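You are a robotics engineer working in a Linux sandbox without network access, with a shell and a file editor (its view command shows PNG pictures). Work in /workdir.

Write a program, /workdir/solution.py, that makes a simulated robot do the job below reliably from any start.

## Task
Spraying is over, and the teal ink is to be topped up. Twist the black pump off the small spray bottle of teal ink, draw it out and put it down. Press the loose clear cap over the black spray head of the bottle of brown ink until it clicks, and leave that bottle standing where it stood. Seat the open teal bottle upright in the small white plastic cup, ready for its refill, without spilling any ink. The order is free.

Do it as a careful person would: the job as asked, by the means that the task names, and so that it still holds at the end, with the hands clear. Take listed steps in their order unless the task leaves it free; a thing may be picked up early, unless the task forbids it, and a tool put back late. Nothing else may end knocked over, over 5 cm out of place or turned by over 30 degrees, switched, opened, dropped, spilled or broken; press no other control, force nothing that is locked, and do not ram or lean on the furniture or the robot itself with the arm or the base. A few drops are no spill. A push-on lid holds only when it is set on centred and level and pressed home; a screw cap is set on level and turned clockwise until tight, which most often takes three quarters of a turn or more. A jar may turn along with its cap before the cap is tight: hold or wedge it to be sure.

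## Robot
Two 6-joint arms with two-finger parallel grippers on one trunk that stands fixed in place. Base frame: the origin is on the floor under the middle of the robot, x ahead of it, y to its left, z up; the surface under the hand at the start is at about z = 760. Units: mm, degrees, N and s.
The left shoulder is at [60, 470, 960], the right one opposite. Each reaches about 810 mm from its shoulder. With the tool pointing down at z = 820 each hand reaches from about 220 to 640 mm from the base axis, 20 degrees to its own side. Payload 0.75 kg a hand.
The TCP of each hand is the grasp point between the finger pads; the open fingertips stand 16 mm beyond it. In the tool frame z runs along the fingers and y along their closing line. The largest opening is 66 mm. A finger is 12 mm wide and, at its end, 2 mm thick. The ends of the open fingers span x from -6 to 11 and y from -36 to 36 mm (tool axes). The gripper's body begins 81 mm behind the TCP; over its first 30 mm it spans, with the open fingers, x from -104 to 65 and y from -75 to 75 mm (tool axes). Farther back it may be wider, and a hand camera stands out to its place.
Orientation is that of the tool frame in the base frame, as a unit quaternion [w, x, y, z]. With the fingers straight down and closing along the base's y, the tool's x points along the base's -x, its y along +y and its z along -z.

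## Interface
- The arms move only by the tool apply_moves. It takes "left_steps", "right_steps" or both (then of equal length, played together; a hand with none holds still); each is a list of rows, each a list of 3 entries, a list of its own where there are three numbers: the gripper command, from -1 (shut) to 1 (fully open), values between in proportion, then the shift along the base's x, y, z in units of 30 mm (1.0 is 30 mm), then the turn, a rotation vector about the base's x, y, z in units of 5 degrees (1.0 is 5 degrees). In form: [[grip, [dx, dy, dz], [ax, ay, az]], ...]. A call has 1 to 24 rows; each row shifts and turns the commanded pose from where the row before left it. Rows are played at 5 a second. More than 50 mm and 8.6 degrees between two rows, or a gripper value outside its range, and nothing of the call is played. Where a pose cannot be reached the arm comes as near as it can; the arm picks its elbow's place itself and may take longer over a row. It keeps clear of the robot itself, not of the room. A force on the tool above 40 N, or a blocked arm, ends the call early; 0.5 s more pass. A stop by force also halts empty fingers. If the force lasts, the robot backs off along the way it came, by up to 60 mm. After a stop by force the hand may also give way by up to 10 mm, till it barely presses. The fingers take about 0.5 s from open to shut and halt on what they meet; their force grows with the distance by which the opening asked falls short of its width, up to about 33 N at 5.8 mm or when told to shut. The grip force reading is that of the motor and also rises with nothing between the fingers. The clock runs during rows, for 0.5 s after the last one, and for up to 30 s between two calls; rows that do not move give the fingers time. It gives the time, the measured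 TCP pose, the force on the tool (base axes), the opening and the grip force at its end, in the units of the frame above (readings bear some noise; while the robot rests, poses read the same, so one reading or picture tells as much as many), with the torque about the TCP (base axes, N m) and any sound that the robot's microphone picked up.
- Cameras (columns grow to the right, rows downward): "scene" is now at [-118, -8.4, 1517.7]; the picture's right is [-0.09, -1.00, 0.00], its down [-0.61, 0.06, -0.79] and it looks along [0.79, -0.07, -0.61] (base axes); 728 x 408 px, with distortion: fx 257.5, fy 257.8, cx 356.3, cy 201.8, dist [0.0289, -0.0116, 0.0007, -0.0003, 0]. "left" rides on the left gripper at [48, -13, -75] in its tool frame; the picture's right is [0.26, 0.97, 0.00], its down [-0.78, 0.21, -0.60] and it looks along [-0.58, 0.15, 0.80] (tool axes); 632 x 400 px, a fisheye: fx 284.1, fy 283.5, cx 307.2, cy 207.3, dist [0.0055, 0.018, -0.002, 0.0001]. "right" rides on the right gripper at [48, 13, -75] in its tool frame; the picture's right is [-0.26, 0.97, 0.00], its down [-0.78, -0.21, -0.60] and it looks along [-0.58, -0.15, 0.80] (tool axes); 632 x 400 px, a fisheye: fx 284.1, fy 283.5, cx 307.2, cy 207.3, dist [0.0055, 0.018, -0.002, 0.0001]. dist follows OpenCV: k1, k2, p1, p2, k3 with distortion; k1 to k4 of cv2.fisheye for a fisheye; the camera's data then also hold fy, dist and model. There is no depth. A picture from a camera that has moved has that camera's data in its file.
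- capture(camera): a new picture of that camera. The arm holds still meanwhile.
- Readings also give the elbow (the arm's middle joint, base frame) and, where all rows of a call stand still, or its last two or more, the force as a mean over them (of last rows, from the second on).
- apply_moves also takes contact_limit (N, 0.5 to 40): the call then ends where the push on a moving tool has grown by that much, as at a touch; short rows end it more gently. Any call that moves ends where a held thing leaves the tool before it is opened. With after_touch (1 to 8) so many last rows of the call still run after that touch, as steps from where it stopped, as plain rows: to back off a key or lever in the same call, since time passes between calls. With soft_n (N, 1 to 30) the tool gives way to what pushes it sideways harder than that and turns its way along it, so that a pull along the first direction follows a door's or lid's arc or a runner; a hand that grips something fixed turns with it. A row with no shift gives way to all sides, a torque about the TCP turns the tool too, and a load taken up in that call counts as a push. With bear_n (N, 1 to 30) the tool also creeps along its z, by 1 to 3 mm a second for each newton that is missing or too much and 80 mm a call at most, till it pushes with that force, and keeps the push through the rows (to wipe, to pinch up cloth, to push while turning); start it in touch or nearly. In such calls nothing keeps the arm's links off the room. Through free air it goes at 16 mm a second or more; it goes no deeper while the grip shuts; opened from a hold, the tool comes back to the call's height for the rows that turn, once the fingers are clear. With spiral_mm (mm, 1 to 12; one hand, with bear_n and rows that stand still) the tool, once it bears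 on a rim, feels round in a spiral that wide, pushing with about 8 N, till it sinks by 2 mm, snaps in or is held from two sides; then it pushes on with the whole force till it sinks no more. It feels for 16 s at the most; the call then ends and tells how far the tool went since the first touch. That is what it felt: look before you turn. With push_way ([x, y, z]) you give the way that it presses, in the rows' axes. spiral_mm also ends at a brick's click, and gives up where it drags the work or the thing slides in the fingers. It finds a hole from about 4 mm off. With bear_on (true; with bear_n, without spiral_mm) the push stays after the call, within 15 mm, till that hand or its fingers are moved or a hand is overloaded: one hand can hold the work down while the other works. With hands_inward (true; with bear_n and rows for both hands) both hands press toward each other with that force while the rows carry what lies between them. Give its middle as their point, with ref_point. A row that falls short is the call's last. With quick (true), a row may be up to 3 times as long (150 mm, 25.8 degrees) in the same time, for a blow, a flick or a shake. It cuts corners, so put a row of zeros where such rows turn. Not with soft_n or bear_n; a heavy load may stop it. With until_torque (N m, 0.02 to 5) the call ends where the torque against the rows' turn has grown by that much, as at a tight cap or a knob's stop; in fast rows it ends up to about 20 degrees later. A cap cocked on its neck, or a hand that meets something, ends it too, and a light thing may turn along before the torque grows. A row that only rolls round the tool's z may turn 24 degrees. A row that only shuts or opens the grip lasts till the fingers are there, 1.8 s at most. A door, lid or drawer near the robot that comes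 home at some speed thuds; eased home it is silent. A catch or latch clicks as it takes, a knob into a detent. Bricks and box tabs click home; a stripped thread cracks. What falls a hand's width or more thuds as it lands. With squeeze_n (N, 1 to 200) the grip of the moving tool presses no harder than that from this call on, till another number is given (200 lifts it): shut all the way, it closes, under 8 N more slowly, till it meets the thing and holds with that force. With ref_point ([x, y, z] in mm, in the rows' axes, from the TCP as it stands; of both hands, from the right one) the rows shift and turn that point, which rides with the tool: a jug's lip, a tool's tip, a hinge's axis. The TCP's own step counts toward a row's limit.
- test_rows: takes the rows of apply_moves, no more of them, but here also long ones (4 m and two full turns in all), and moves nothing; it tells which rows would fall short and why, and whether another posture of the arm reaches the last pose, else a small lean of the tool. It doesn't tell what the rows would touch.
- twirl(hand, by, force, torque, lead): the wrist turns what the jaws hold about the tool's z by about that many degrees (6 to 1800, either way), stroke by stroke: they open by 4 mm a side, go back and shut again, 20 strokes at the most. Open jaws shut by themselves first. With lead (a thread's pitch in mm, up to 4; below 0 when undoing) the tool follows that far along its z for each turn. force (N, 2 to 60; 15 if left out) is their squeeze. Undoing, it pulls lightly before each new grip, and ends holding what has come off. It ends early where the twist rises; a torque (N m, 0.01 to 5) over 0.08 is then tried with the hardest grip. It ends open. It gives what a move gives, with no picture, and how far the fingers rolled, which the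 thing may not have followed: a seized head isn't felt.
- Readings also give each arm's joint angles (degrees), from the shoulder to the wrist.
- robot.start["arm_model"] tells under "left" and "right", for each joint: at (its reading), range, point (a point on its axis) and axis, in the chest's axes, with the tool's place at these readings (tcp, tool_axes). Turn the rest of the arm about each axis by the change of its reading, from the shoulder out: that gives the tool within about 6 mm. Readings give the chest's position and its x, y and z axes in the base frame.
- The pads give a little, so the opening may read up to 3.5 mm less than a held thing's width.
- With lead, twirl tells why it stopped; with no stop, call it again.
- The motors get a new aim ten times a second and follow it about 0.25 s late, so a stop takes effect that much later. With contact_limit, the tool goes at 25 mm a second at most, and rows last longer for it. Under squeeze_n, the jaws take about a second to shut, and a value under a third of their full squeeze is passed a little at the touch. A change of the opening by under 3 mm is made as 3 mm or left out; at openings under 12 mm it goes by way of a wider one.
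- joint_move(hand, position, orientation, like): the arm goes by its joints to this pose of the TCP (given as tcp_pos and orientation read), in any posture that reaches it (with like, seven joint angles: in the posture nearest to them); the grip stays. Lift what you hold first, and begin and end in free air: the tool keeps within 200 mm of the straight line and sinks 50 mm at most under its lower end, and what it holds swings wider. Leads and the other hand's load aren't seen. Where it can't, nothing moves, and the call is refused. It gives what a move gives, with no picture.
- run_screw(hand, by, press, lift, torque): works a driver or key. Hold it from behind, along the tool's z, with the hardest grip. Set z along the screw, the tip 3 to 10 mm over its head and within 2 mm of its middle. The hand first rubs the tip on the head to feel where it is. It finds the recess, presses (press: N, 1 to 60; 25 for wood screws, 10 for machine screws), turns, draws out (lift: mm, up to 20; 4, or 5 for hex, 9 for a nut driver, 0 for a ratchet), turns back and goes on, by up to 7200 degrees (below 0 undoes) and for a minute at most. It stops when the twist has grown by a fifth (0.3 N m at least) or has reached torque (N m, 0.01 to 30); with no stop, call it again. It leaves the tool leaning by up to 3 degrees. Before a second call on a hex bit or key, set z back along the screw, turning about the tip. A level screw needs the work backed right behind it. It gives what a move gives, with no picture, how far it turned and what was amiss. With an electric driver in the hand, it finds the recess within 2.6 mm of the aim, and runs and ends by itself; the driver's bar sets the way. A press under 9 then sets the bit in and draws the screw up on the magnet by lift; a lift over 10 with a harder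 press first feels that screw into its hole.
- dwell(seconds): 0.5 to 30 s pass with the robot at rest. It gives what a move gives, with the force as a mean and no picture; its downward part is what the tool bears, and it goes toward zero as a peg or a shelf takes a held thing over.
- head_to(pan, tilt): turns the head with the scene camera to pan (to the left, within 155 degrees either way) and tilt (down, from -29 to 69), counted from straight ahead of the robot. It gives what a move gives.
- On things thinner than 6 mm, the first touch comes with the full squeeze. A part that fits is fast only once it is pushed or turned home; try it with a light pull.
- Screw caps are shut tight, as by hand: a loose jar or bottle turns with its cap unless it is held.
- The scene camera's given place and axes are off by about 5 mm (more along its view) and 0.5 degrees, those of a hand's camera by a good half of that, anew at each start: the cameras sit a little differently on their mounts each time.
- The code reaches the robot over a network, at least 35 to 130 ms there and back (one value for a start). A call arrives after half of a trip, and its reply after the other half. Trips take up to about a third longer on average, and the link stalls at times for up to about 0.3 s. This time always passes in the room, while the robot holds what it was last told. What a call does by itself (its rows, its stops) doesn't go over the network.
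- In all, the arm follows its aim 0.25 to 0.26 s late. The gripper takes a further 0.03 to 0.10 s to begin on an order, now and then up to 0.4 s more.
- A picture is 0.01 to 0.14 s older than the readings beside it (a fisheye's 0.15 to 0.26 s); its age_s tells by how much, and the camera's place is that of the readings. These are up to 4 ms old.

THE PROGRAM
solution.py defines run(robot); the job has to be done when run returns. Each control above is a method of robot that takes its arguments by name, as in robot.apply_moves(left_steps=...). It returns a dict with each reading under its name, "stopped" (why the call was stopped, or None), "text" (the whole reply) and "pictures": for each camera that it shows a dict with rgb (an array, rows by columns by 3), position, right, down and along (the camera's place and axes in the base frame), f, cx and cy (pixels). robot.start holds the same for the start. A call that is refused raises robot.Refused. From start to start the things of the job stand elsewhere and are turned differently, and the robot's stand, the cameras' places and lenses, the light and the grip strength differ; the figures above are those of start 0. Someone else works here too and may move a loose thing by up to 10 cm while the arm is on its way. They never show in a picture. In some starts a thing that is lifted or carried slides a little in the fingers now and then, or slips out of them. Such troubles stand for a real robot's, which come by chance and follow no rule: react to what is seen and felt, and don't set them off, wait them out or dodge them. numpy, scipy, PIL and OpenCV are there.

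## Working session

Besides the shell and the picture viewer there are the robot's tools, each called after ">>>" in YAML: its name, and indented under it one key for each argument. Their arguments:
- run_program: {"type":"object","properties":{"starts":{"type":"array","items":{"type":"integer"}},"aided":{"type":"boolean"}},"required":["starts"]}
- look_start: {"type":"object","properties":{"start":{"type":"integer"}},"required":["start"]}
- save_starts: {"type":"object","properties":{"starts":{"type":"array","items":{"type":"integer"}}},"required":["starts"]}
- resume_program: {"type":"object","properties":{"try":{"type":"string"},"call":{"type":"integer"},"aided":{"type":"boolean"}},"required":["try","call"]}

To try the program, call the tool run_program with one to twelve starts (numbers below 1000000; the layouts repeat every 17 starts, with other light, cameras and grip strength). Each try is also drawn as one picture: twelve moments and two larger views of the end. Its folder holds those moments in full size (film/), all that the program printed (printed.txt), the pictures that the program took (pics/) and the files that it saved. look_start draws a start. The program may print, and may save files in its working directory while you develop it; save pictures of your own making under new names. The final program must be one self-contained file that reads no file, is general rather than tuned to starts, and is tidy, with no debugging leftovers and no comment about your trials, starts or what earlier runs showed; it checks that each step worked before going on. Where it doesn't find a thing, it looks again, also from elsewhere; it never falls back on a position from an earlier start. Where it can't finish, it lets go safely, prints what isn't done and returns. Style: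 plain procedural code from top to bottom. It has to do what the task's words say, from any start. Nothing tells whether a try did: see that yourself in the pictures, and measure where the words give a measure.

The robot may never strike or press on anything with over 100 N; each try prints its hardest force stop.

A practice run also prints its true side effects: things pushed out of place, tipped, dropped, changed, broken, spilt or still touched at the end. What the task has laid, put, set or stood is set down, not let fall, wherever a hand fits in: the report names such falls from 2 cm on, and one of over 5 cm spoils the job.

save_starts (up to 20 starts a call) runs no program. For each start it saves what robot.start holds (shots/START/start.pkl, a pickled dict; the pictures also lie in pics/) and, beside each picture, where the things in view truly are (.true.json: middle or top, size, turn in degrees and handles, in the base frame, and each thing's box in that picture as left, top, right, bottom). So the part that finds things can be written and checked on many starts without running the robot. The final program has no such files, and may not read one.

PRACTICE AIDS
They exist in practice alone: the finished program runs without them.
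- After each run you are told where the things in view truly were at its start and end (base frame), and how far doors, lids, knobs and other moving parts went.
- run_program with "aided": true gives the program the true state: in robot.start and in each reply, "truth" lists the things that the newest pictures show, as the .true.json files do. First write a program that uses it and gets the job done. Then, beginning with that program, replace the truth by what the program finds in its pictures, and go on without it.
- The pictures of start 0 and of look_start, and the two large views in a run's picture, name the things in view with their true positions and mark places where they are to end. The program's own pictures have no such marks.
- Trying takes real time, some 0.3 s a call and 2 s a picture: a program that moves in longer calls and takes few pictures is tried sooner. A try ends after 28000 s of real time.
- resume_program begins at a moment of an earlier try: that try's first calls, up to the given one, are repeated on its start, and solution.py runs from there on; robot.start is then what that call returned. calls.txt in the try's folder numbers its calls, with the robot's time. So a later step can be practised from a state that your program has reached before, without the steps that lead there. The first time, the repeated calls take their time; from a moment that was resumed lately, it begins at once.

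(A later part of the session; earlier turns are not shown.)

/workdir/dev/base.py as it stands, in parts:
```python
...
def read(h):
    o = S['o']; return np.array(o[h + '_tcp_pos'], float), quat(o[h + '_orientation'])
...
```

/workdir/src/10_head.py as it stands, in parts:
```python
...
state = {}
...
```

View /workdir/start0/pics/000_scene.png

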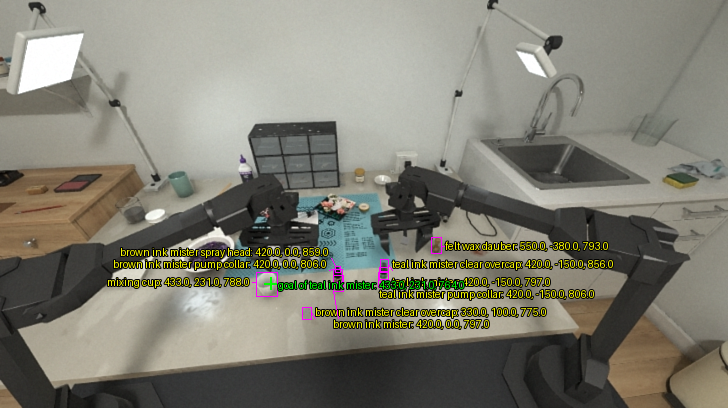

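```bash
cd /workdir && cat dev/e5.py; cat runs/006_start2/printed.txt | head -120; ls runs/005_start0/pics; cat dev/sheet.py dev/geo.py
```

```text
def run(robot):
    begin(robot)
    h='left'
    for q0 in ([45,28,76,0,48,0],[20,8,112,0,60,0]):
        q0=np.array(q0,float); travel(h,q0-[2,3,2,2,2,2]); c=q0.copy(); play(h,[c]*3)
        DEBUG('base',q0)
        st=np.array([.06,.3,.12,.1,.1,.1])
        for d in [1]*4+[-1]*16+[0]*3+[1]*16+[0]*3:
            c=c+d*st; o=play(h,[c]); DEBUG(d,'cmd',c-q0,'q',angles(h)-q0,'e',angles(h)-c,o[h+'_contact_force'])
[3 #3] base [45. 28. 76.  0. 48.  0.]
[4 #4] 1 cmd [0.06 0.3  0.12 0.1  0.1  0.1 ] q [-0.01  0.51  0.33 -0.2  -0.09  0.3 ] e [-0.07  0.21  0.21 -0.3  -0.19  0.2 ] [-3.0, 3.8, 2.6]
[5 #5] 1 cmd [0.12 0.6  0.24 0.2  0.2  0.2 ] q [0.   0.9  0.38 0.1  0.29 0.3 ] e [-0.12  0.3   0.14 -0.1   0.09  0.1 ] [-4.6, 4.2, 2.4]
[6 #6] 1 cmd [0.18 0.9  0.36 0.3  0.3  0.3 ] q [0.07 1.17 0.48 0.09 0.19 0.4 ] e [-0.11  0.27  0.12 -0.21 -0.11  0.1 ] [1.2, -0.1, 4.2]
[6 #7] 1 cmd [0.24 1.2  0.48 0.4  0.4  0.4 ] q [0.1  1.63 0.54 0.4  0.32 0.5 ] e [-0.14  0.43  0.06 -0.   -0.08  0.1 ] [-3.3, 2.8, 2.0]
[7 #8] -1 cmd [0.18 0.9  0.36 0.3  0.3  0.3 ] q [0.1  1.62 0.59 0.3  0.38 0.5 ] e [-0.08  0.72  0.23  0.    0.08  0.2 ] [-0.4, 1.4, 1.5]
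[8 #9] -1 cmd [0.12 0.6  0.24 0.2  0.2  0.2 ] q [0.09 1.62 0.57 0.3  0.57 0.1 ] e [-0.03  1.02  0.33  0.1   0.37 -0.1 ] [-0.1, 0.1, 2.5]
[9 #10] -1 cmd [0.06 0.3  0.12 0.1  0.1  0.1 ] q [0.09 1.61 0.59 0.3  0.39 0.1 ] e [ 0.03  1.31  0.47  0.2   0.29 -0.  ] [-10.2, 8.9, -4.4]
[10 #11] -1 cmd [0. 0. 0. 0. 0. 0.] q [0.09 1.62 0.53 0.2  0.32 0.1 ] e [0.09 1.62 0.53 0.2  0.32 0.1 ] [-2.1, 0.4, -1.2]
[10 #12] -1 cmd [-0.06 -0.3  -0.12 -0.1  -0.1  -0.1 ] q [ 0.07  1.6   0.5  -0.21  0.3   0.1 ] e [ 0.13  1.9   0.62 -0.11  0.4   0.2 ] [-3.5, 3.1, -4.1]
[11 #13] -1 cmd [-0.12 -0.6  -0.24 -0.2  -0.2  -0.2 ] q [ 0.07  1.59  0.4  -0.21  0.3   0.1 ] e [ 0.19  2.19  0.64 -0.01  0.5   0.3 ] [-4.8, 4.5, -6.5]
[12 #14] -1 cmd [-0.18 -0.9  -0.36 -0.3  -0.3  -0.3 ] q [ 0.07  1.59  0.21 -0.31 -0.09  0.1 ] e [ 0.25  2.49  0.57 -0.01  0.21  0.4 ] [2.8, -4.5, -4.9]
[13 #15] -1 cmd [-0.24 -1.2  -0.48 -0.4  -0.4  -0.4 ] q [-0.1   1.41  0.2  -0.4  -0.3  -0.  ] e [ 0.14  2.61  0.68 -0.    0.1   0.4 ] [7.8, -9.1, -4.7]
[14 #16] -1 cmd [-0.3 -1.5 -0.6 -0.5 -0.5 -0.5] q [-0.18  1.27  0.15 -0.4  -0.32 -0.7 ] e [ 0.12  2.77  0.75  0.1   0.18 -0.2 ] [0.2, -1.2, -7.7]
[14 #17] -1 cmd [-0.36 -1.8  -0.72 -0.6  -0.6  -0.6 ] q [-0.32  0.77 -0.01 -0.3  -0.5  -1.  ] e [ 0.04  2.57  0.71  0.3   0.1  -0.4 ] [8.1, -9.3, -3.2]
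[15 #18] -1 cmd [-0.42 -2.1  -0.84 -0.7  -0.7  -0.7 ] q [-0.35  0.6  -0.01 -0.41 -0.51 -1.  ] e [ 0.07  2.7   0.83  0.29  0.19 -0.3 ] [3.0, -3.9, -5.4]
[16 #19] -1 cmd [-0.48 -2.4  -0.96 -0.8  -0.8  -0.8 ] q [-0.37  0.47 -0.39 -0.49 -0.38 -1.  ] e [ 0.11  2.87  0.57  0.31  0.42 -0.2 ] [-1.6, 1.4, -9.4]
[17 #20] -1 cmd [-0.54 -2.7  -1.08 -0.9  -0.9  -0.9 ] q [-0.39 -0.2  -0.42 -0.7  -1.01 -1.  ] e [ 0.15  2.5   0.66  0.2  -0.11 -0.1 ] [13.9, -14.0, -0.3]
[17 #21] -1 cmd [-0.6 -3.  -1.2 -1.  -1.  -1. ] q [-0.42 -0.22 -0.59 -0.71 -0.69 -1.1 ] e [ 0.18  2.78  0.61  0.29  0.31 -0.1 ] [-3.4, 2.0, -8.7]
[18 #22] -1 cmd [-0.66 -3.3  -1.32 -1.1  -1.1  -1.1 ] q [-0.57 -0.49 -0.6  -0.69 -0.8  -1.2 ] e [ 0.09  2.81  0.72  0.41  0.3  -0.1 ] [3.7, -3.9, -5.7]
[19 #23] -1 cmd [-0.72 -3.6  -1.44 -1.2  -1.2  -1.2 ] q [-0.57 -0.72 -0.8  -1.29 -0.79 -1.2 ] e [ 0.15  2.88  0.64 -0.09  0.41 -0.  ] [2.5, -1.6, -6.8]
[20 #24] 0 cmd [-0.72 -3.6  -1.44 -1.2  -1.2  -1.2 ] q [-0.56 -0.87 -0.8  -1.39 -0.81 -1.2 ] e [ 0.16  2.73  0.64 -0.19  0.39 -0.  ] [4.4, -3.6, -6.2]
[20 #25] 0 cmd [-0.72 -3.6  -1.44 -1.2  -1.2  -1.2 ] q [-0.56 -0.89 -0.82 -1.39 -0.82 -1.2 ] e [ 0.16  2.71  0.62 -0.19  0.38 -0.  ] [3.3, -4.0, -4.7]
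[21 #26] 0 cmd [-0.72 -3.6  -1.44 -1.2  -1.2  -1.2 ] q [-0.58 -0.92 -0.88 -1.39 -0.78 -1.2 ] e [ 0.14  2.68  0.56 -0.19  0.42 -0.  ] [4.4, -4.0, -5.3]
[22 #27] 1 cmd [-0.66 -3.3  -1.32 -1.1  -1.1  -1.1 ] q [-0.6  -0.92 -0.91 -0.8  -1.   -1.4 ] e [ 0.06  2.38  0.41  0.3   0.1  -0.3 ] [11.5, -12.4, 0.1]
[23 #28] 1 cmd [-0.6 -3.  -1.2 -1.  -1.  -1. ] q [-0.62 -0.92 -0.89 -0.7  -1.09 -1.4 ] e [-0.02  2.08  0.31  0.3  -0.09 -0.4 ] [12.6, -13.3, 0.8]
[24 #29] 1 cmd [-0.54 -2.7  -1.08 -0.9  -0.9  -0.9 ] q [-0.6  -0.99 -0.8  -1.   -0.91 -0.9 ] e [-0.06  1.71  0.28 -0.1  -0.01 -0.  ] [9.1, -8.5, 1.0]
[24 #30] 1 cmd [-0.48 -2.4  -0.96 -0.8  -0.8  -0.8 ] q [-0.61 -0.96 -0.7  -0.7  -0.91 -0.9 ] e [-0.13  1.44  0.26  0.1  -0.11 -0.1 ] [7.3, -8.0, 2.2]
[25 #31] 1 cmd [-0.42 -2.1  -0.84 -0.7  -0.7  -0.7 ] q [-0.53 -0.96 -0.69 -0.61 -0.91 -0.8 ] e [-0.11  1.14  0.15  0.09 -0.21 -0.1 ] [4.1, -3.1, 0.3]
[26 #32] 1 cmd [-0.36 -1.8  -0.72 -0.6  -0.6  -0.6 ] q [-0.49 -0.96 -0.47 -0.6  -0.79 -0.6 ] e [-0.13  0.84  0.25  0.   -0.19  0.  ] [8.5, -7.2, 5.4]
[26 #33] 1 cmd [-0.3 -1.5 -0.6 -0.5 -0.5 -0.5] q [-0.47 -0.97 -0.38 -0.49 -0.59 -0.6 ] e [-0.17  0.53  0.22  0.01 -0.09 -0.1 ] [-0.1, -0.2, 1.3]
[27 #34] 1 cmd [-0.24 -1.2  -0.48 -0.4  -0.4  -0.4 ] q [-0.43 -0.92 -0.19 -0.41 -0.59 -0.6 ] e [-0.19  0.28  0.29 -0.01 -0.19 -0.2 ] [5.6, -3.4, 6.5]
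[28 #35] 1 cmd [-0.18 -0.9  -0.36 -0.3  -0.3  -0.3 ] q [-0.31 -0.77 -0.09 -0.4  -0.6  -0.5 ] e [-0.13  0.13  0.27 -0.1  -0.3  -0.2 ] [1.3, 1.9, 4.6]
[29 #36] 1 cmd [-0.12 -0.6  -0.24 -0.2  -0.2  -0.2 ] q [-0.29 -0.29 -0.08 -0.1  -0.29 -0.5 ] e [-0.17  0.31  0.16  0.1  -0.09 -0.3 ] [-2.6, 2.3, 3.5]
[30 #37] 1 cmd [-0.06 -0.3  -0.12 -0.1  -0.1  -0.1 ] q [-0.23 -0.08 -0.07 -0.11 -0.29 -0.4 ] e [-0.17  0.22  0.05 -0.01 -0.19 -0.3 ] [2.7, -1.5, 5.3]
[30 #38] 1 cmd [ 0.  0.  0. -0.  0. -0.] q [-0.16  0.12  0.12  0.11 -0.29 -0.3 ] e [-0.16  0.12  0.12  0.11 -0.29 -0.3 ] [2.8, -3.0, 5.1]
[31 #39] 1 cmd [0.06 0.3  0.12 0.1  0.1  0.1 ] q [-0.1   0.58  0.38  0.1   0.19 -0.3 ] e [-0.16  0.28  0.26 -0.    0.09 -0.4 ] [-5.9, 7.2, 0.5]
[32 #40] 1 cmd [0.12 0.6  0.24 0.2  0.2  0.2 ] q [-0.03  0.7   0.39  0.19  0.19 -0.2 ] e [-0.15  0.1   0.15 -0.01 -0.01 -0.4 ] [3.3, -3.4, 6.7]
[33 #41] 1 cmd [0.18 0.9  0.36 0.3  0.3  0.3 ] q [-0.    1.22  0.4   0.4   0.29 -0.2 ] e [-0.18  0.32  0.04  0.1  -0.01 -0.5 ] [-0.9, 1.0, 3.7]
[34 #42] 1 cmd [0.24 1.2  0.48 0.4  0.4  0.4 ] q [0.13 1.37 0.57 0.41 0.29 0.1 ] e [-0.11  0.17  0.09  0.01 -0.11 -0.3 ] [3.1, -1.7, 6.2]
[34 #43] 0 cmd [0.24 1.2  0.48 0.4  0.4  0.4 ] q [0.14 1.44 0.59 0.41 0.28 0.1 ] e [-0.1   0.24  0.11  0.01 -0.12 -0.3 ] [2.9, -1.7, 6.6]
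[35 #44] 0 cmd [0.24 1.2  0.48 0.4  0.4  0.4 ] q [0.17 1.49 0.58 0.39 0.29 0.1 ] e [-0.07  0.29  0.1  -0.01 -0.11 -0.3 ] [2.5, -1.3, 5.2]
[36 #45] 0 cmd [0.24 1.2  0.48 0.4  0.4  0.4 ] q [0.17 1.47 0.66 0.39 0.28 0.1 ] e [-0.07  0.27  0.18 -0.01 -0.12 -0.3 ] [2.6, -0.9, 5.6]
[38 #47] base [ 20.   8. 112.   0.  60.   0.]
[39 #48] 1 cmd [0.06 0.3  0.12 0.1  0.1  0.1 ] q [-0.12  0.48  0.1   0.19 -0.09 -0.2 ] e [-0.18  0.18 -0.02  0.09 -0.19 -0.3 ] [-1.8, 0.6, 2.5]
[40 #49] 1 cmd [0.12 0.6  0.24 0.2  0.2  0.2 ] q [-0.03  0.78  0.2   0.19  0.31  0.  ] e [-0.15  0.18 -0.04 -0.01  0.11 -0.2 ] [0.0, 1.0, 2.7]
[41 #50] 1 cmd [0.18 0.9  0.36 0.3  0.3  0.3 ] q [0.08 0.78 0.47 0.19 0.19 0.1 ] e [-0.1  -0.12  0.11 -0.11 -0.11 -0.2 ] [4.1, -1.1, 6.8]
[42 #51] 1 cmd [0.24 1.2  0.48 0.4  0.4  0.4 ] q [0.11 1.18 0.51 0.31 0.21 0.1 ] e [-0.13 -0.02  0.03 -0.09 -0.19 -0.3 ] [2.5, -0.6, 5.3]
[42 #52] -1 cmd [0.18 0.9  0.36 0.3  0.3  0.3 ] q [0.08 1.17 0.57 0.29 0.4  0.1 ] e [-0.1   0.27  0.21 -0.01  0.1  -0.2 ] [-3.9, 1.9, 2.8]
[43 #53] -1 cmd [0.12 0.6  0.24 0.2  0.2  0.2 ] q [0.08 1.17 0.57 0.19 0.4  0.2 ] e [-0.04  0.57  0.33 -0.01  0.2   0.  ] [-0.7, -0.1, 1.0]
[44 #54] -1 cmd [0.06 0.3  0.12 0.1  0.1  0.1 ] q [ 0.1   1.17  0.52 -0.    0.32  0.3 ] e [ 0.04  0.87  0.4  -0.1   0.22  0.2 ] [-2.8, 1.9, -0.5]
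[44 #55] -1 cmd [0. 0. 0. 0. 0. 0.] q [ 0.09  1.17  0.49 -0.    0.3   0.3 ] e [ 0.09  1.17  0.49 -0.    0.3   0.3 ] [-8.1, 2.2, -5.3]
[45 #56] -1 cmd [-0.06 -0.3  -0.12 -0.1  -0.1  -0.1 ] q [ 0.1   1.11  0.5  -0.    0.29  0.3 ] e [0.16 1.41 0.62 0.1  0.39 0.4 ] [-5.6, 1.2, -6.3]
[46 #57] -1 cmd [-0.12 -0.6  -0.24 -0.2  -0.2  -0.2 ] q [ 0.01  1.12  0.43  0.    0.01 -0.3 ] e [ 0.13  1.72  0.67  0.2   0.21 -0.1 ] [1.3, -1.1, -6.8]
[47 #58] -1 cmd [-0.18 -0.9  -0.36 -0.3  -0.3  -0.3 ] q [-0.12  1.1   0.39 -0.01 -0.01 -0.4 ] e [ 0.06  2.    0.75  0.29  0.29 -0.1 ] [-1.5, -1.0, -7.9]
[48 #59] -1 cmd [-0.24 -1.2  -0.48 -0.4  -0.4  -0.4 ] q [-0.18  0.93  0.32 -0.09 -0.2  -0.4 ] e [ 0.06  2.13  0.8   0.31  0.2  -0.  ] [-1.3, -1.2, -8.7]
[48 #60] -1 cmd [-0.3 -1.5 -0.6 -0.5 -0.5 -0.5] q [-0.18  0.7   0.01 -0.19 -0.19 -0.4 ] e [0.12 2.2  0.61 0.31 0.31 0.1 ] [-1.1, -0.7, -9.1]
[49 #61] -1 cmd [-0.36 -1.8  -0.72 -0.6  -0.6  -0.6 ] q [-0.33  0.27 -0.   -0.22 -0.39 -0.6 ] e [0.03 2.07 0.72 0.38 0.21 0.  ] [2.1, -1.6, -6.5]
[50 #62] -1 cmd [-0.42 -2.1  -0.84 -0.7  -0.7  -0.7 ] q [-0.36 -0.02 -0.1  -0.78 -0.59 -0.6 ] e [ 0.06  2.08  0.74 -0.08  0.11  0.1 ] [2.1, 0.3, -7.9]
[51 #63] -1 cmd [-0.48 -2.4  -0.96 -0.8  -0.8  -0.8 ] q [-0.4 -0.3 -0.2 -0.8 -0.6 -0.6] e [0.08 2.1  0.76 0.   0.2  0.2 ] [-0.4, 0.4, -8.0]
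[52 #64] -1 cmd [-0.54 -2.7  -1.08 -0.9  -0.9  -0.9 ] q [-0.41 -0.61 -0.29 -0.9  -0.59 -0.6 ] e [ 0.13  2.09  0.79 -0.    0.31  0.3 ] [-1.2, -0.9, -7.8]
[52 #65] -1 cmd [-0.6 -3.  -1.2 -1.  -1.  -1. ] q [-0.41 -0.91 -0.58 -1.   -0.68 -0.6 ] e [ 0.19  2.09  0.62 -0.    0.32  0.4 ] [2.7, -1.8, -6.9]
[53 #66] -1 cmd [-0.66 -3.3  -1.32 -1.1  -1.1  -1.1 ] q [-0.41 -1.19 -0.63 -1.11 -0.82 -0.6 ] e [ 0.25  2.11  0.69 -0.01  0.28  0.5 ] [-1.3, -0.4, -9.0]
[54 #67] -1 cmd [-0.72 -3.6  -1.44 -1.2  -1.2  -1.2 ] q [-0.52 -1.48 -0.68 -1.11 -0.89 -1.1 ] e [0.2  2.12 0.76 0.09 0.31 0.1 ] [-0.9, 0.1, -8.3]
[55 #68] 0 cmd [-0.72 -3.6  -1.44 -1.2  -1.2  -1.2 ] q [-0.51 -1.5  -0.73 -1.2  -1.11 -1.1 ] e [ 0.21  2.1   0.71 -0.    0.09  0.1 ] [1.5, -0.3, -7.5]
[56 #69] 0 cmd [-0.72 -3.6  -1.44 -1.2  -1.2  -1.2 ] q [-0.51 -1.5  -0.8  -1.2  -1.1  -1.1 ] e [ 0.21  2.1   0.64 -0.    0.1   0.1 ] [2.2, -0.8, -5.8]
[56 #70] 0 cmd [-0.72 -3.6  -1.44 -1.2  -1.2  -1.2 ] q [-0.52 -1.54 -0.82 -1.21 -1.09 -1.1 ] e [ 0.2   2.06  0.62 -0.01  0.11  0.1 ] [2.0, -1.2, -5.8]
[57 #71] 1 cmd [-0.66 -3.3  -1.32 -1.1  -1.1  -1.1 ] q [-0.52 -1.6  -0.82 -1.21 -1.21 -1.1 ] e [ 0.14  1.7   0.5  -0.11 -0.11  0.  ] [3.4, -0.5, -7.0]
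[58 #72] 1 cmd [-0.6 -3.  -1.2 -1.  -1.  -1. ] q [-0.52 -1.61 -0.82 -1.21 -1.21 -1.1 ] e [ 0.08  1.39  0.38 -0.21 -0.21 -0.1 ] [8.3, -2.6, -1.2]
[58 #73] 1 cmd [-0.54 -2.7  -1.08 -0.9  -0.9  -0.9 ] q [-0.5  -1.58 -0.82 -1.   -1.22 -1.  ] e [ 0.04  1.12  0.26 -0.1  -0.32 -0.1 ] [7.3, -2.9, 0.1]
[59 #74] 1 cmd [-0.48 -2.4  -0.96 -0.8  -0.8  -0.8 ] q [-0.5  -1.6  -0.79 -0.9  -1.09 -1.  ] e [-0.02  0.8   0.17 -0.1  -0.29 -0.2 ] [3.5, -1.1, -0.2]
[60 #75] 1 cmd [-0.42 -2.1  -0.84 -0.7  -0.7  -0.7 ] q [-0.52 -1.59 -0.78 -0.51 -0.89 -0.9 ] e [-0.1   0.51  0.06  0.19 -0.19 -0.2 ] [2.5, -0.7, 1.5]
[61 #76] 1 cmd [-0.36 -1.8  -0.72 -0.6  -0.6  -0.6 ] q [-0.41 -1.58 -0.75 -0.7  -0.88 -0.8 ] e [-0.05  0.22 -0.03 -0.1  -0.28 -0.2 ] [3.5, 0.3, 4.9]
[62 #77] 1 cmd [-0.3 -1.5 -0.6 -0.5 -0.5 -0.5] q [-0.4  -1.58 -0.58 -0.5  -0.8  -0.8 ] e [-0.1  -0.08  0.02 -0.   -0.3  -0.3 ] [2.2, -0.6, 5.4]
[62 #78] 1 cmd [-0.24 -1.2  -0.48 -0.4  -0.4  -0.4 ] q [-0.34 -1.21 -0.47 -0.52 -0.68 -0.7 ] e [-0.1  -0.01  0.01 -0.12 -0.28 -0.3 ] [0.2, 0.4, 4.9]
[63 #79] 1 cmd [-0.18 -0.9  -0.36 -0.3  -0.3  -0.3 ] q [-0.28 -0.79 -0.49 -0.39 -0.5  -0.5 ] e [-0.1   0.11 -0.13 -0.09 -0.2  -0.2 ] [-1.0, 1.7, 3.3]
[64 #80] 1 cmd [-0.12 -0.6  -0.24 -0.2  -0.2  -0.2 ] q [-0.26 -0.71 -0.2  -0.18 -0.4  -0.5 ] e [-0.14 -0.11  0.04  0.02 -0.2  -0.3 ] [3.5, -1.6, 6.9]
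[65 #81] 1 cmd [-0.06 -0.3  -0.12 -0.1  -0.1  -0.1 ] q [-0.2  -0.16 -0.19 -0.2  -0.41 -0.3 ] e [-0.14  0.14 -0.07 -0.1  -0.31 -0.2 ] [1.5, -0.4, 3.9]
[66 #82] 1 cmd [ 0.  0.  0. -0.  0. -0.] q [-0.2  -0.08 -0.03 -0.   -0.33 -0.3 ] e [-0.2  -0.08 -0.03 -0.   -0.33 -0.3 ] [2.3, -0.7, 5.0]
[66 #83] 1 cmd [0.06 0.3  0.12 0.1  0.1  0.1 ] q [-0.12  0.48  0.11  0.09  0.11 -0.3 ] e [-0.18  0.18 -0.01 -0.01  0.01 -0.4 ] [-3.3, 2.2, 3.0]
[67 #84] 1 cmd [0.12 0.6  0.24 0.2  0.2  0.2 ] q [-0.01  0.59  0.3   0.09  0.1   0.2 ] e [-0.13 -0.01  0.06 -0.11 -0.1   0.  ] [1.5, 0.4, 6.8]
[68 #85] 1 cmd [0.18 0.9  0.36 0.3  0.3  0.3 ] q [0.   0.97 0.34 0.2  0.14 0.3 ] e [-0.18  0.07 -0.02 -0.1  -0.16  0.  ] [1.7, 0.0, 5.2]
[69 #86] 1 cmd [0.24 1.2  0.48 0.4  0.4  0.4 ] q [-0.02  1.07  0.61  0.39  0.12  0.3 ] e [-0.26 -0.13  0.13 -0.01 -0.28 -0.1 ] [3.4, -0.7, 5.8]
[70 #87] 0 cmd [0.24 1.2  0.48 0.4  0.4  0.4 ] q [0.   1.13 0.63 0.4  0.11 0.3 ] e [-0.24 -0.07  0.15  0.   -0.29 -0.1 ] [0.2, 1.1, 5.1]
[70 #88] 0 cmd [0.24 1.2  0.48 0.4  0.4  0.4 ] q [0.01 1.11 0.69 0.4  0.09 0.3 ] e [-0.23 -0.09  0.21  0.   -0.31 -0.1 ] [-0.9, 0.9, 4.6]
[71 #89] 0 cmd [0.24 1.2  0.48 0.4  0.4  0.4 ] q [0.   1.13 0.68 0.4  0.17 0.3 ] e [-0.24 -0.07  0.2   0.   -0.23 -0.1 ] [0.0, 1.0, 4.6]
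cpu 0.611341867
000_left.json
000_left.png
000_right.json
000_right.png
000_scene.json
000_scene.png
004_scene.json
004_scene.png
008_left.json
008_left.png
013_left.json
013_left.png
018_left.json
018_left.png
022_left.json
022_left.png
027_left.json
027_left.png
032_left.json
032_left.png
037_left.json
037_left.png
041_left.json
041_left.png
047_right.json
047_right.png
052_right.json
052_right.png
057_right.json
057_right.png
061_right.json
061_right.png
066_right.json
066_right.png
071_right.json
071_right.png
076_right.json
076_right.png
080_right.json
080_right.png
086_left.json
086_left.png
097_left.json
097_left.png
108_left.json
108_left.png
113_left.json
113_left.png
123_left.json
123_left.png
134_left.json
134_left.png
139_left.json
139_left.png
144_left.json
144_left.png
155_left.json
155_left.png
161_right.json
161_right.png
171_right.json
171_right.png
179_right.json
179_right.png
183_right.json
183_right.png
192_right.json
192_right.png
202_right.json
202_right.png
206_right.json
206_right.png
216_right.json
216_right.png
225_right.json
225_right.png
228_scene.json
228_scene.png
import sys
from PIL import Image, ImageDraw
def sheet(files, out, cols=2, crop=None, sc=1):
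    ims=[]
    for f in files:
        m=Image.open(f).convert('RGB')
        if crop: m=m.crop(crop)
        m=m.resize((int(m.width*sc),int(m.height*sc)),Image.LANCZOS)
        ImageDraw.Draw(m).text((3,3),'/'.join(f.split('/')[-3::2]),fill=(255,0,255)); ims.append(m)
    w=max(m.width for m in ims);h=max(m.height for m in ims)
    W=Image.new('RGB',(w*cols,h*((len(ims)+cols-1)//cols)))
    for i,m in enumerate(ims): W.paste(m,((i%cols)*w,(i//cols)*h))
    W.save(out)
if __name__=='__main__':
    cols=int(sys.argv[1]); sc=float(sys.argv[2]); crop=None if sys.argv[3]=='-' else tuple(map(int,sys.argv[3].split(',')))
    sheet(sys.argv[4:],'/workdir/pics/sheet.png',cols,crop,sc)
import numpy as np, cv2, pickle
from scipy.spatial.transform import Rotation as Rot
from scipy.optimize import least_squares
def quat(q): return Rot.from_quat([q[1], q[2], q[3], q[0]]).as_matrix()
def campose(pic):
    R=np.stack([pic['right'],pic['down'],pic['along']],1); u,_,v=np.linalg.svd(R)
    return np.array(pic['position'],float), u@v
def proj_c(pic,X):
    d=pic['dist']
    if pic['model']=='fisheye':
        r=np.hypot(X[...,0],X[...,1])+1e-9; t=np.arctan2(r,X[...,2]); t2=t*t
        s=t*(1+t2*(d[0]+t2*(d[1]+t2*(d[2]+t2*d[3]))))/r
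        x,y=X[...,0]*s,X[...,1]*s
    else:
        z=np.maximum(X[...,2],1e-3); a,b=X[...,0]/z,X[...,1]/z; r2=np.minimum(a*a+b*b,4); k=1+r2*(d[0]+r2*(d[1]+r2*d[4]))
        x=a*k+2*d[2]*a*b+d[3]*(r2+2*a*a); y=b*k+d[2]*(r2+2*b*b)+2*d[3]*a*b
    return np.stack([pic['f']*x+pic['cx'],pic['fy']*y+pic['cy']],-1)
def proj(pic,X,pose=None):
    p,R=pose or campose(pic); return proj_c(pic,(np.asarray(X,float)-p)@R)
def rays(pic,uv):
    uv=np.asarray(uv,float); K=np.array([[pic['f'],0,pic['cx']],[0,pic['fy'],pic['cy']],[0,0,1]])
    if pic['model']=='fisheye':
        x=(uv[...,0]-pic['cx'])/pic['f']; y=(uv[...,1]-pic['cy'])/pic['fy']; r=np.hypot(x,y)+1e-9; t=r.copy(); d=pic['dist']
        for _ in range(8):
            t2=t*t; t=r/(1+t2*(d[0]+t2*(d[1]+t2*(d[2]+t2*d[3]))))
        return np.stack([np.sin(t)*x/r,np.sin(t)*y/r,np.cos(t)],-1)
    n=cv2.undistortPoints(uv.reshape(-1,1,2),K,np.array(pic['dist'])).reshape(uv.shape)
    v=np.concatenate([n,np.ones(n.shape[:-1]+(1,))],-1); return v/np.linalg.norm(v,axis=-1,keepdims=True)
def loadpics(path):
    L=pickle.load(open(path,'rb')); out=[]; last=None
    for i,(n,k,o) in enumerate(L):
        if 'left_tcp_pos' in o: last=o
        for c,p in o.get('pictures',{}).items(): out.append(dict(i=i,cam=c,pic=p,o=last,truth=o.get('truth')))
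    return out,L
def fk(m,q):
    R=np.eye(3); t=np.zeros(3); ax=[];pt=[]
    for j in (0,1,3,4,5,6):
        a=np.array(m['axis'][j]); a=a/np.linalg.norm(a); c=np.array(m['point'][j])
        ax.append(R@a); pt.append(R@c+t)
        Q=Rot.from_rotvec(a*np.radians(q[j]-m['at'][j])).as_matrix()
        t=R@(c-Q@c)+t; R=R@Q
    T=np.array(m['tool_axes']).T; u,_,v=np.linalg.svd(T)
    return R@np.array(m['tcp'])+t+[0,0,960], R@u@v, np.array(ax), np.array(pt)+[0,0,960]
```

```bash
cd /workdir && python3 dev/sheet.py 3 1 - runs/005_start0/pics/{086_left,097_left,108_left,113_left,123_left,134_left,139_left,144_left,155_left,161_right,171_right,179_right}.png
```

```text
(no output)
```

View /workdir/pics/sheet.png

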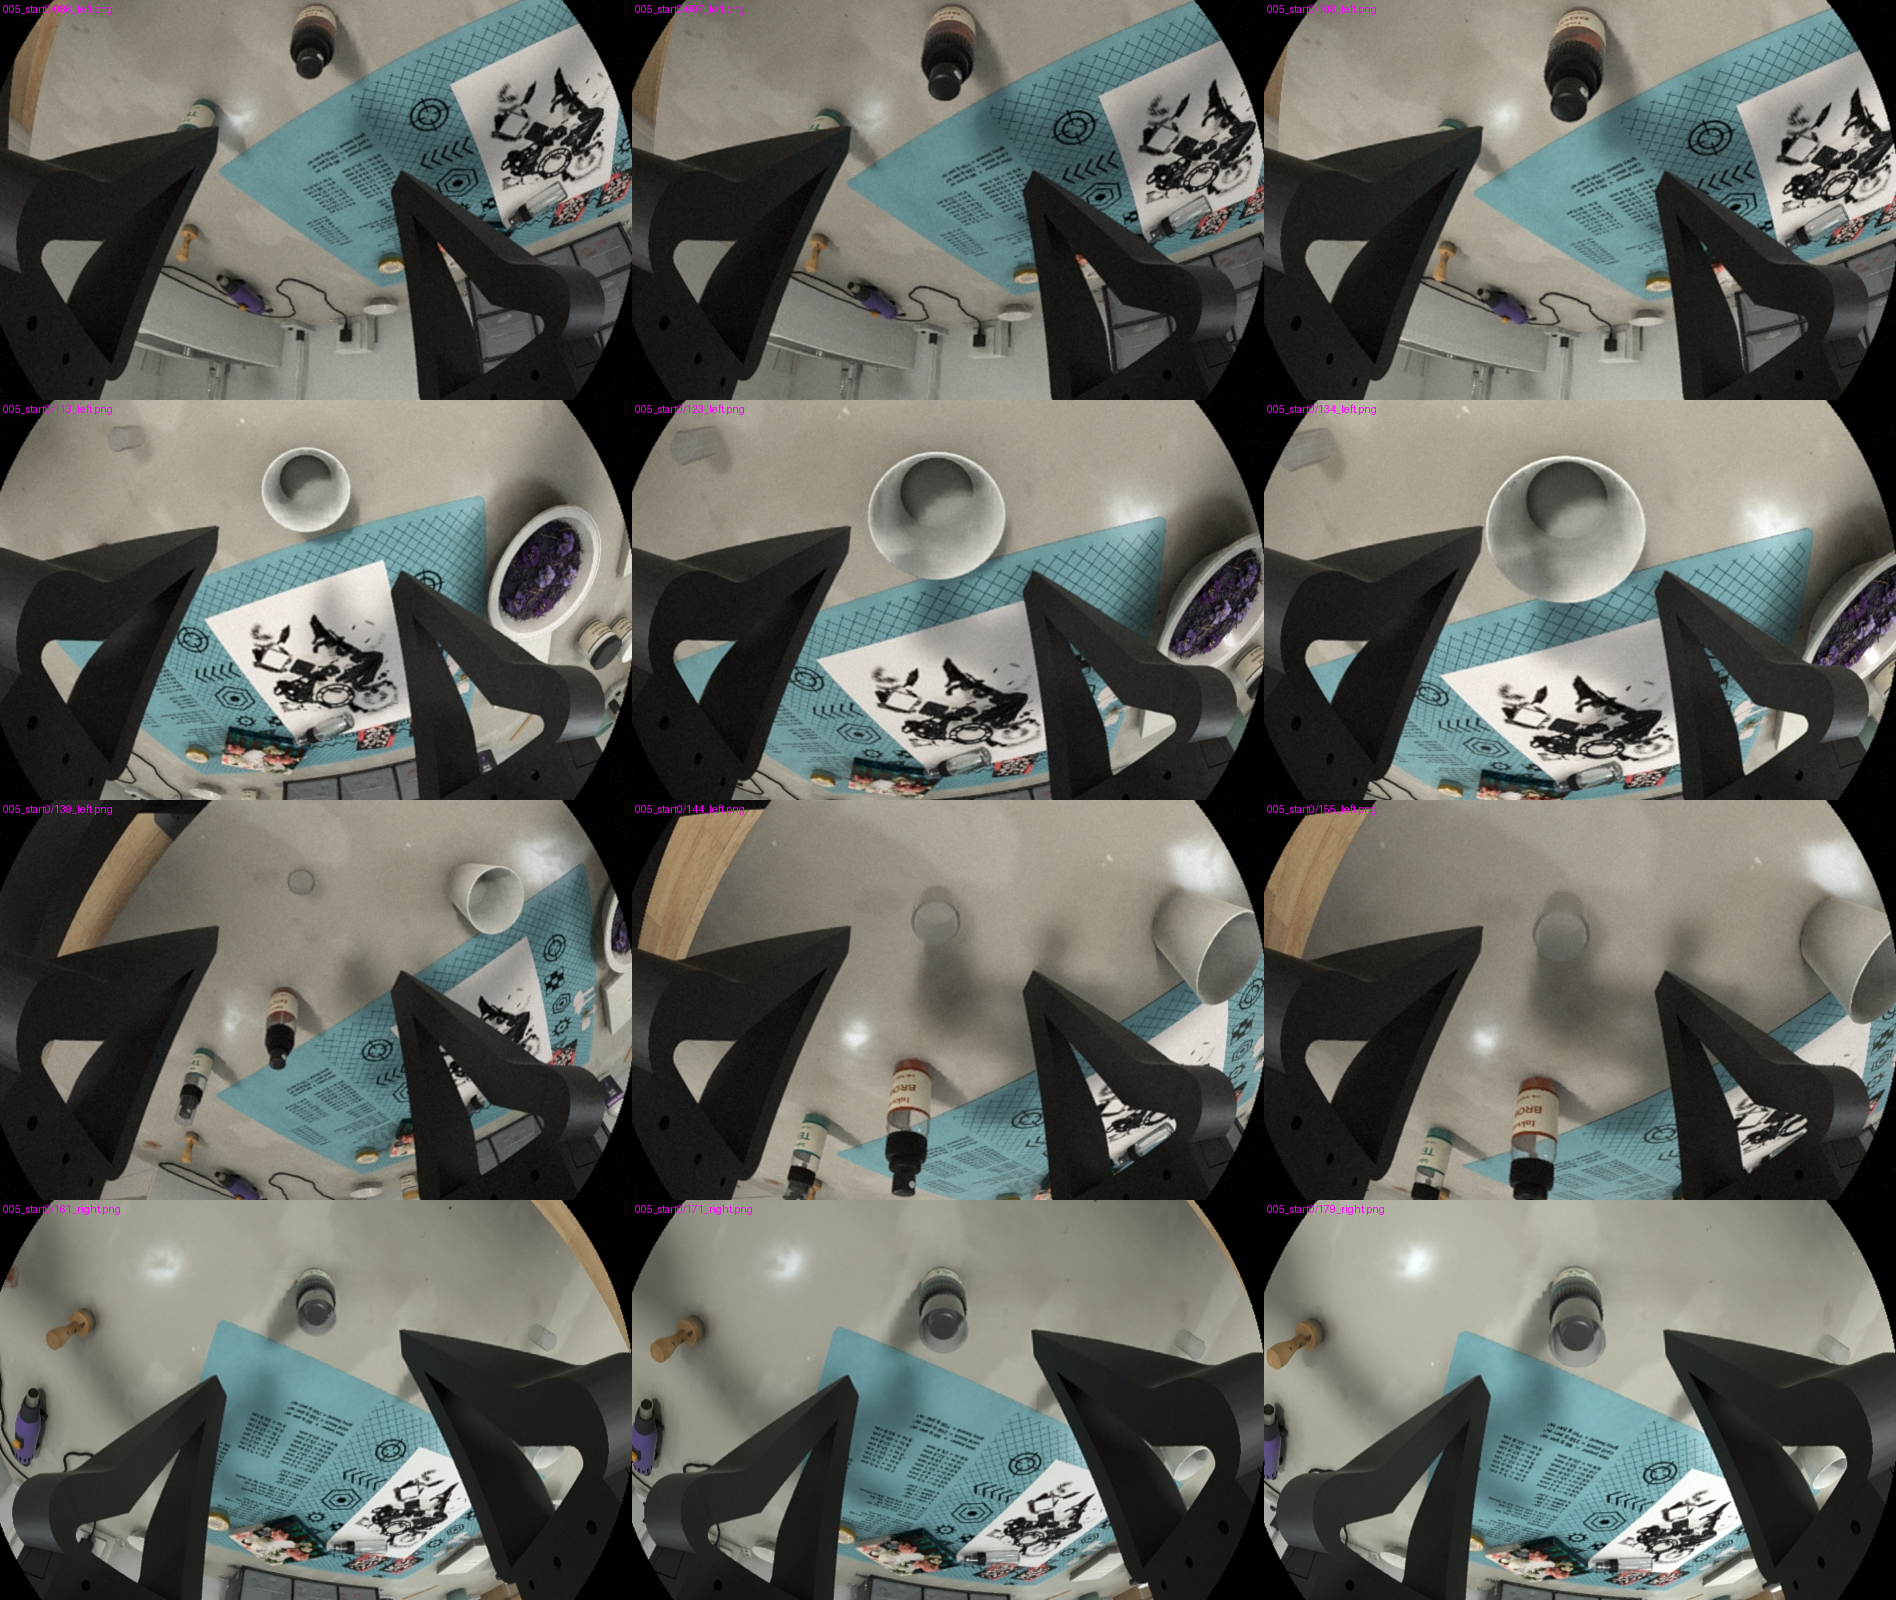

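```bash
cd /workdir && cat > dev/off.py <<'EOF'
# offline access to the sources
import sys, pickle, glob, numpy as np
np.set_printoptions(precision=2, suppress=True, linewidth=200)
def load(*extra):
    G={'DEBUG':print,'TIPW':2.0}
    for f in sorted(glob.glob('/workdir/src/*.py'))+list(extra): exec(compile(open(f).read(),f,'exec'),G)
    return G
class Fake:
    def __init__(s,start): s.start=start
def restore(G,run):
    L=pickle.load(open(run+'/log.pkl','rb')); S=pickle.load(open(run+'/state.pkl','rb'))
    G['begin'](Fake(L[0][2])); st=G['state']
    for k in ('offset','camera_fix'): st[k]=S[k]
    views=[]; truth={}
    for i,(n,k,o) in enumerate(L):
        if 'left_tcp_pos' in o: st['reply']=o
        for t in o.get('truth') or []:
            if 'centre' in t: truth[t['name']]=t
        if n=='capture':
            c=k['camera']; p=o['pictures'][c]
            v={'camera':c,'picture':p,'rgb':np.asarray(p['rgb']).astype(np.float32),'i':i,'truth':dict(truth),'reply':st['reply']}
            v['grey']=v['rgb'].mean(2)
            if c!='scene': v['q'],v['opening']=G['angles'](c),G['opening'](c)
            v['place']=G['camera_place'](v,st['offset'],st['camera_fix']); views.append(v)
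    return L,views,truth
EOF
cat > dev/edges.py <<'EOF'
from off import *
G=load(); st=G['state']
rows=[]
for run in sorted(glob.glob('/workdir/runs/005*')):
    L,views,truth=restore(G,run); st['reply']=L[0][2]
    for n,k,o in L[1:]:
        if 'left_tcp_pos' not in o: continue
        if n=='joint_move':
            h=k['hand']; q0=G['angles'](h); st['reply']=o; q=G['angles'](h); c=np.array(k['like'])[G['JOINTS']]
            p,a,J=G['forward'](h,q); sh=G['SHOULDER'][h]
            el=np.array(o[h+'_elbow']); w=p-200*a[:,2]; d=np.array([np.cos(np.radians(q[0])),-G['SIDE'][h]*np.sin(np.radians(q[0])),0])
            rows.append(np.r_[q-q0,q-c,(el-sh)@d,(w-sh)@d,(p-sh)@d,int(run[-1]),h=='left'])
        st['reply']=o
R=np.array(rows)
for j in range(6):
    for s in (-1,1):
        m=s*R[:,j]>3; e=R[m,6+j]
        X=np.c_[np.ones(m.sum()),R[m,12:15]/1000]
        co=np.linalg.lstsq(X,e,rcond=None)[0]
        X2=X[:,[0,2]]; co2=np.linalg.lstsq(X2,e,rcond=None)[0]
        print(j,s,m.sum(),'mean %.2f sd %.2f'%(e.mean(),e.std()),'fit',co,'res %.2f'%(e-X@co).std(),co2,'res %.2f'%(e-X2@co2).std(), 'by start',[round(e[R[m,15]==k].mean(),2) for k in (0,3,5,6)])
EOF
cd dev && python3 edges.py
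```

```text
0 -1 43 mean 0.21 sd 0.09 fit [ 0.99  2.66 -2.52 -0.13] res 0.09 [ 0.21 -0.  ] res 0.09 by start [np.float64(0.22), np.float64(0.22), np.float64(0.22), np.float64(0.18)]
0 1 55 mean -0.21 sd 0.08 fit [ 0.03  1.72 -1.33  0.18] res 0.07 [-0.45  0.55] res 0.07 by start [np.float64(-0.18), np.float64(-0.22), np.float64(-0.22), np.float64(-0.21)]
1 -1 44 mean 1.80 sd 0.45 fit [-0.19 -0.7   3.82  2.25] res 0.10 [0.19 5.01] res 0.12 by start [np.float64(1.75), np.float64(1.81), np.float64(1.67), np.float64(1.98)]
1 1 38 mean 0.16 sd 0.21 fit [  5.73  21.13 -22.59   2.74] res 0.13 [-0.71  1.9 ] res 0.16 by start [np.float64(0.19), np.float64(0.15), np.float64(0.13), np.float64(0.17)]
2 -1 43 mean 0.90 sd 0.25 fit [ -4.24 -17.65  19.4   -1.71] res 0.22 [0.81 0.2 ] res 0.25 by start [np.float64(0.87), np.float64(0.94), np.float64(1.03), np.float64(0.74)]
2 1 51 mean -0.17 sd 0.15 fit [ -3.6  -11.56  12.41  -0.56] res 0.13 [-0.23  0.15] res 0.15 by start [np.float64(-0.16), np.float64(-0.15), np.float64(-0.27), np.float64(-0.12)]
3 -1 33 mean 0.44 sd 0.24 fit [ -2.87 -21.04  16.62  -1.54] res 0.15 [ 1.88 -3.16] res 0.18 by start [np.float64(0.46), np.float64(0.52), np.float64(0.44), np.float64(0.33)]
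3 1 17 mean -0.59 sd 0.16 fit [  64.02  210.27 -150.01  -60.66] res 0.11 [-0.52 -0.17] res 0.16 by start [np.float64(-0.62), np.float64(-0.54), np.float64(-0.63), np.float64(-0.6)]
4 -1 46 mean 0.31 sd 0.21 fit [  3.55  11.55 -15.71   4.17] res 0.15 [-0.05  0.81] res 0.20 by start [np.float64(0.28), np.float64(0.34), np.float64(0.32), np.float64(0.29)]
4 1 37 mean -0.21 sd 0.18 fit [ 0.47  2.27 -4.31  1.87] res 0.18 [-0.1 -0.3] res 0.18 by start [np.float64(-0.22), np.float64(-0.29), np.float64(-0.21), np.float64(-0.11)]
5 -1 23 mean 0.43 sd 0.23 fit [-23.76 -77.56  52.93  25.44] res 0.17 [0.03 1.06] res 0.21 by start [np.float64(0.45), np.float64(0.37), np.float64(0.43), np.float64(0.46)]
5 1 32 mean -0.38 sd 0.21 fit [ 1.93 10.94 -8.19 -0.76] res 0.19 [-0.81  0.94] res 0.20 by start [np.float64(-0.35), np.float64(-0.54), np.float64(-0.3), np.float64(-0.34)]
```

```bash
cd /workdir && python3 -c "
import json
for t in json.load(open('shots/0/pics/000_scene.true.json')) if isinstance(json.load(open('shots/0/pics/000_scene.true.json')),list) else json.load(open('shots/0/pics/000_scene.true.json')).items(): print(t)
" | cut -c1-600; python3 - <<'EOF'
import pickle
s=pickle.load(open('/workdir/shots/0/start.pkl','rb'))
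print(s['arm_model']['left'])
EOF
```

```text
('time_s', 0.0)
('things', [{'name': 'teal ink mister', 'centre': [420.0, -150.0, 797.0], 'size': [30.0, 30.0, 74.0], 'yaw': -90.0, 'tilt': 0, 'foot_top_z': [760.0, 834.0], 'box': [378, 272, 388, 287]}, {'name': 'brown ink mister pump collar', 'centre': [420.0, 0.0, 806.0], 'size': [27.0, 27.0, 83.0], 'yaw': -90.0, 'tilt': 0, 'foot_top_z': [765.0, 848.0], 'box': [333, 269, 342, 282]}, {'name': 'mixing cup', 'top': [433.0, 231.0, 764.0], 'size': [32.0, 32.0], 'yaw': 154.0}, {'name': 'teal ink mister spray head', 'centre': [420.0, -150.0, 859.0], 'moves': 'slides', 'axis': [0.0, 0.0, -1.0], 'now': -0.0, 'shut_o
{'at': [60.13, 13.66, 0.0, 71.34, 0.0, 95.7, 59.98], 'range': [[-175.0, 175.0], [-104.0, 70.0], [0.0, 0.0], [2.0, 178.0], [-175.0, 175.0], [-105.0, 126.0], [-175.0, 175.0]], 'point': [[60.0, 470.0, -48.1], [60.0, 470.0, 0.0], [60.0, 470.0, 0.0], [124.1, 358.4, 277.5], [223.3, 185.6, 294.9], [272.9, 99.2, 303.6], [272.3, 100.3, 198.8]], 'axis': [[0.0, 0.0, -1.0], [0.8672, 0.498, 0.0], [0.0, 0.0, 0.0], [0.8672, 0.498, 0.0], [-0.4961, 0.8639, -0.0871], [0.8672, 0.498, 0.0001], [0.0061, -0.0107, 0.9999]], 'slides': [False, False, False, False, False, False, False], 'tcp': [271.8, 101.3, 103.9], 'tool_axes': [[-1.0, 0.0018, 0.0053], [0.0019, 0.9999, 0.0107], [-0.0053, 0.0107, -0.9999]]}
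```

```bash
cd /workdir && cat > dev/layouts.py <<'EOF'
import json,glob
import numpy as np
L={}
for k in range(17):
    d={}
    for f in glob.glob('/workdir/shots/%d/pics/*.true.json'%k):
        j=json.load(open(f)); j=j if isinstance(j,list) else j.get('things',j)
        for t in j:
            if 'centre' in t: d[t['name']]=t['centre']
    L[k]=d
if __name__=='__main__':
    for k,d in L.items():
        print(k,[(n[-12:],d[n][:2]) for n in ('teal ink mister','brown ink mister','brown ink mister clear overcap','mixing cup') if n in d], [(n,d[n]) for n in d if 'mister' not in n and 'cup' not in n])
EOF
python3 dev/layouts.py
```

```text
0 [('l ink mister', [420.0, -150.0]), ('n ink mister', [420.0, 0.0]), ('lear overcap', [330.0, 100.0]), ('mixing cup', [433.0, 231.0])] [('felt wax dauber', [550.0, -380.0, 793.0])]
1 [('l ink mister', [470.0, -100.0]), ('n ink mister', [470.0, 50.0]), ('lear overcap', [380.0, 150.0]), ('mixing cup', [487.0, 138.0])] []
2 [('l ink mister', [420.0, -150.0]), ('n ink mister', [420.0, 0.0]), ('lear overcap', [330.0, 100.0]), ('mixing cup', [418.0, 222.0])] [('filigree diamond ornament', [651.0, 153.0, 763.0]), ('felt wax dauber', [550.0, -380.0, 793.0]), ('keyhole ornament', [668.0, 185.0, 763.0])]
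3 [('l ink mister', [520.0, -150.0]), ('n ink mister', [520.0, 0.0]), ('lear overcap', [430.0, 100.0]), ('mixing cup', [473.0, 182.0])] [('felt wax dauber', [650.0, -380.0, 793.0])]
4 [('l ink mister', [470.0, -100.0]), ('n ink mister', [470.0, 50.0]), ('lear overcap', [380.0, 150.0]), ('mixing cup', [494.0, 150.0])] [('felt wax dauber', [600.0, -330.0, 793.0])]
5 [('l ink mister', [474.0, 262.0]), ('n ink mister', [368.0, 368.0]), ('lear overcap', [233.0, 375.0]), ('mixing cup', [330.0, 431.0])] []
6 [('l ink mister', [686.0, 474.0]), ('n ink mister', [580.0, 580.0]), ('lear overcap', [445.0, 587.0]), ('mixing cup', [387.0, 762.0])] []
7 [('l ink mister', [420.0, -150.0]), ('n ink mister', [420.0, 0.0]), ('lear overcap', [330.0, 100.0]), ('mixing cup', [398.0, 204.0])] [('felt wax dauber', [550.0, -380.0, 793.0]), ('filigree diamond ornament', [651.0, 153.0, 763.0]), ('keyhole ornament', [668.0, 185.0, 763.0])]
8 [('l ink mister', [420.0, -150.0]), ('n ink mister', [420.0, 0.0]), ('lear overcap', [330.0, 100.0]), ('mixing cup', [399.0, 216.0])] []
9 [('l ink mister', [470.0, -150.0]), ('n ink mister', [470.0, 0.0]), ('lear overcap', [380.0, 100.0]), ('mixing cup', [449.0, 177.0])] [('paper violet', [665.0, 428.0, 789.0]), ('filigree diamond ornament', [701.0, 153.0, 763.0]), ('keyhole ornament', [718.0, 185.0, 763.0]), ('acanthus leaf ornament', [732.0, 222.0, 764.0]), ('paint-stained paper sheet', [734.0, 180.0, 762.0])]
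10 [('l ink mister', [470.0, -100.0]), ('n ink mister', [470.0, 50.0]), ('lear overcap', [380.0, 150.0]), ('mixing cup', [456.0, 158.0])] [('felt wax dauber', [600.0, -330.0, 793.0])]
11 [('l ink mister', [470.0, -100.0]), ('n ink mister', [470.0, 50.0]), ('lear overcap', [380.0, 150.0]), ('mixing cup', [461.0, 112.0])] [('felt wax dauber', [600.0, -330.0, 793.0])]
12 [('l ink mister', [420.0, -150.0]), ('n ink mister', [420.0, 0.0]), ('lear overcap', [330.0, 100.0]), ('mixing cup', [417.0, 58.0])] [('felt wax dauber', [550.0, -380.0, 793.0]), ('filigree diamond ornament', [651.0, 153.0, 763.0]), ('keyhole ornament', [668.0, 185.0, 763.0]), ('paint-stained paper sheet', [684.0, 180.0, 762.0])]
13 [('l ink mister', [420.0, -100.0]), ('n ink mister', [420.0, 50.0]), ('lear overcap', [330.0, 150.0]), ('mixing cup', [404.0, 138.0])] [('filigree diamond ornament', [651.0, 203.0, 763.0]), ('paper violet', [558.0, 492.0, 789.0]), ('keyhole ornament', [668.0, 235.0, 763.0]), ('acanthus leaf ornament', [682.0, 272.0, 764.0]), ('paint-stained paper sheet', [684.0, 230.0, 762.0])]
14 [('l ink mister', [470.0, -100.0]), ('n ink mister', [470.0, 50.0]), ('lear overcap', [380.0, 150.0]), ('mixing cup', [483.0, 129.0])] []
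15 [('l ink mister', [470.0, -150.0]), ('n ink mister', [470.0, 0.0]), ('lear overcap', [380.0, 100.0]), ('mixing cup', [398.0, 206.0])] []
16 [('l ink mister', [470.0, -100.0]), ('n ink mister', [470.0, 50.0]), ('lear overcap', [380.0, 150.0]), ('mixing cup', [485.0, 217.0])] [('felt wax dauber', [600.0, -330.0, 793.0])]
```

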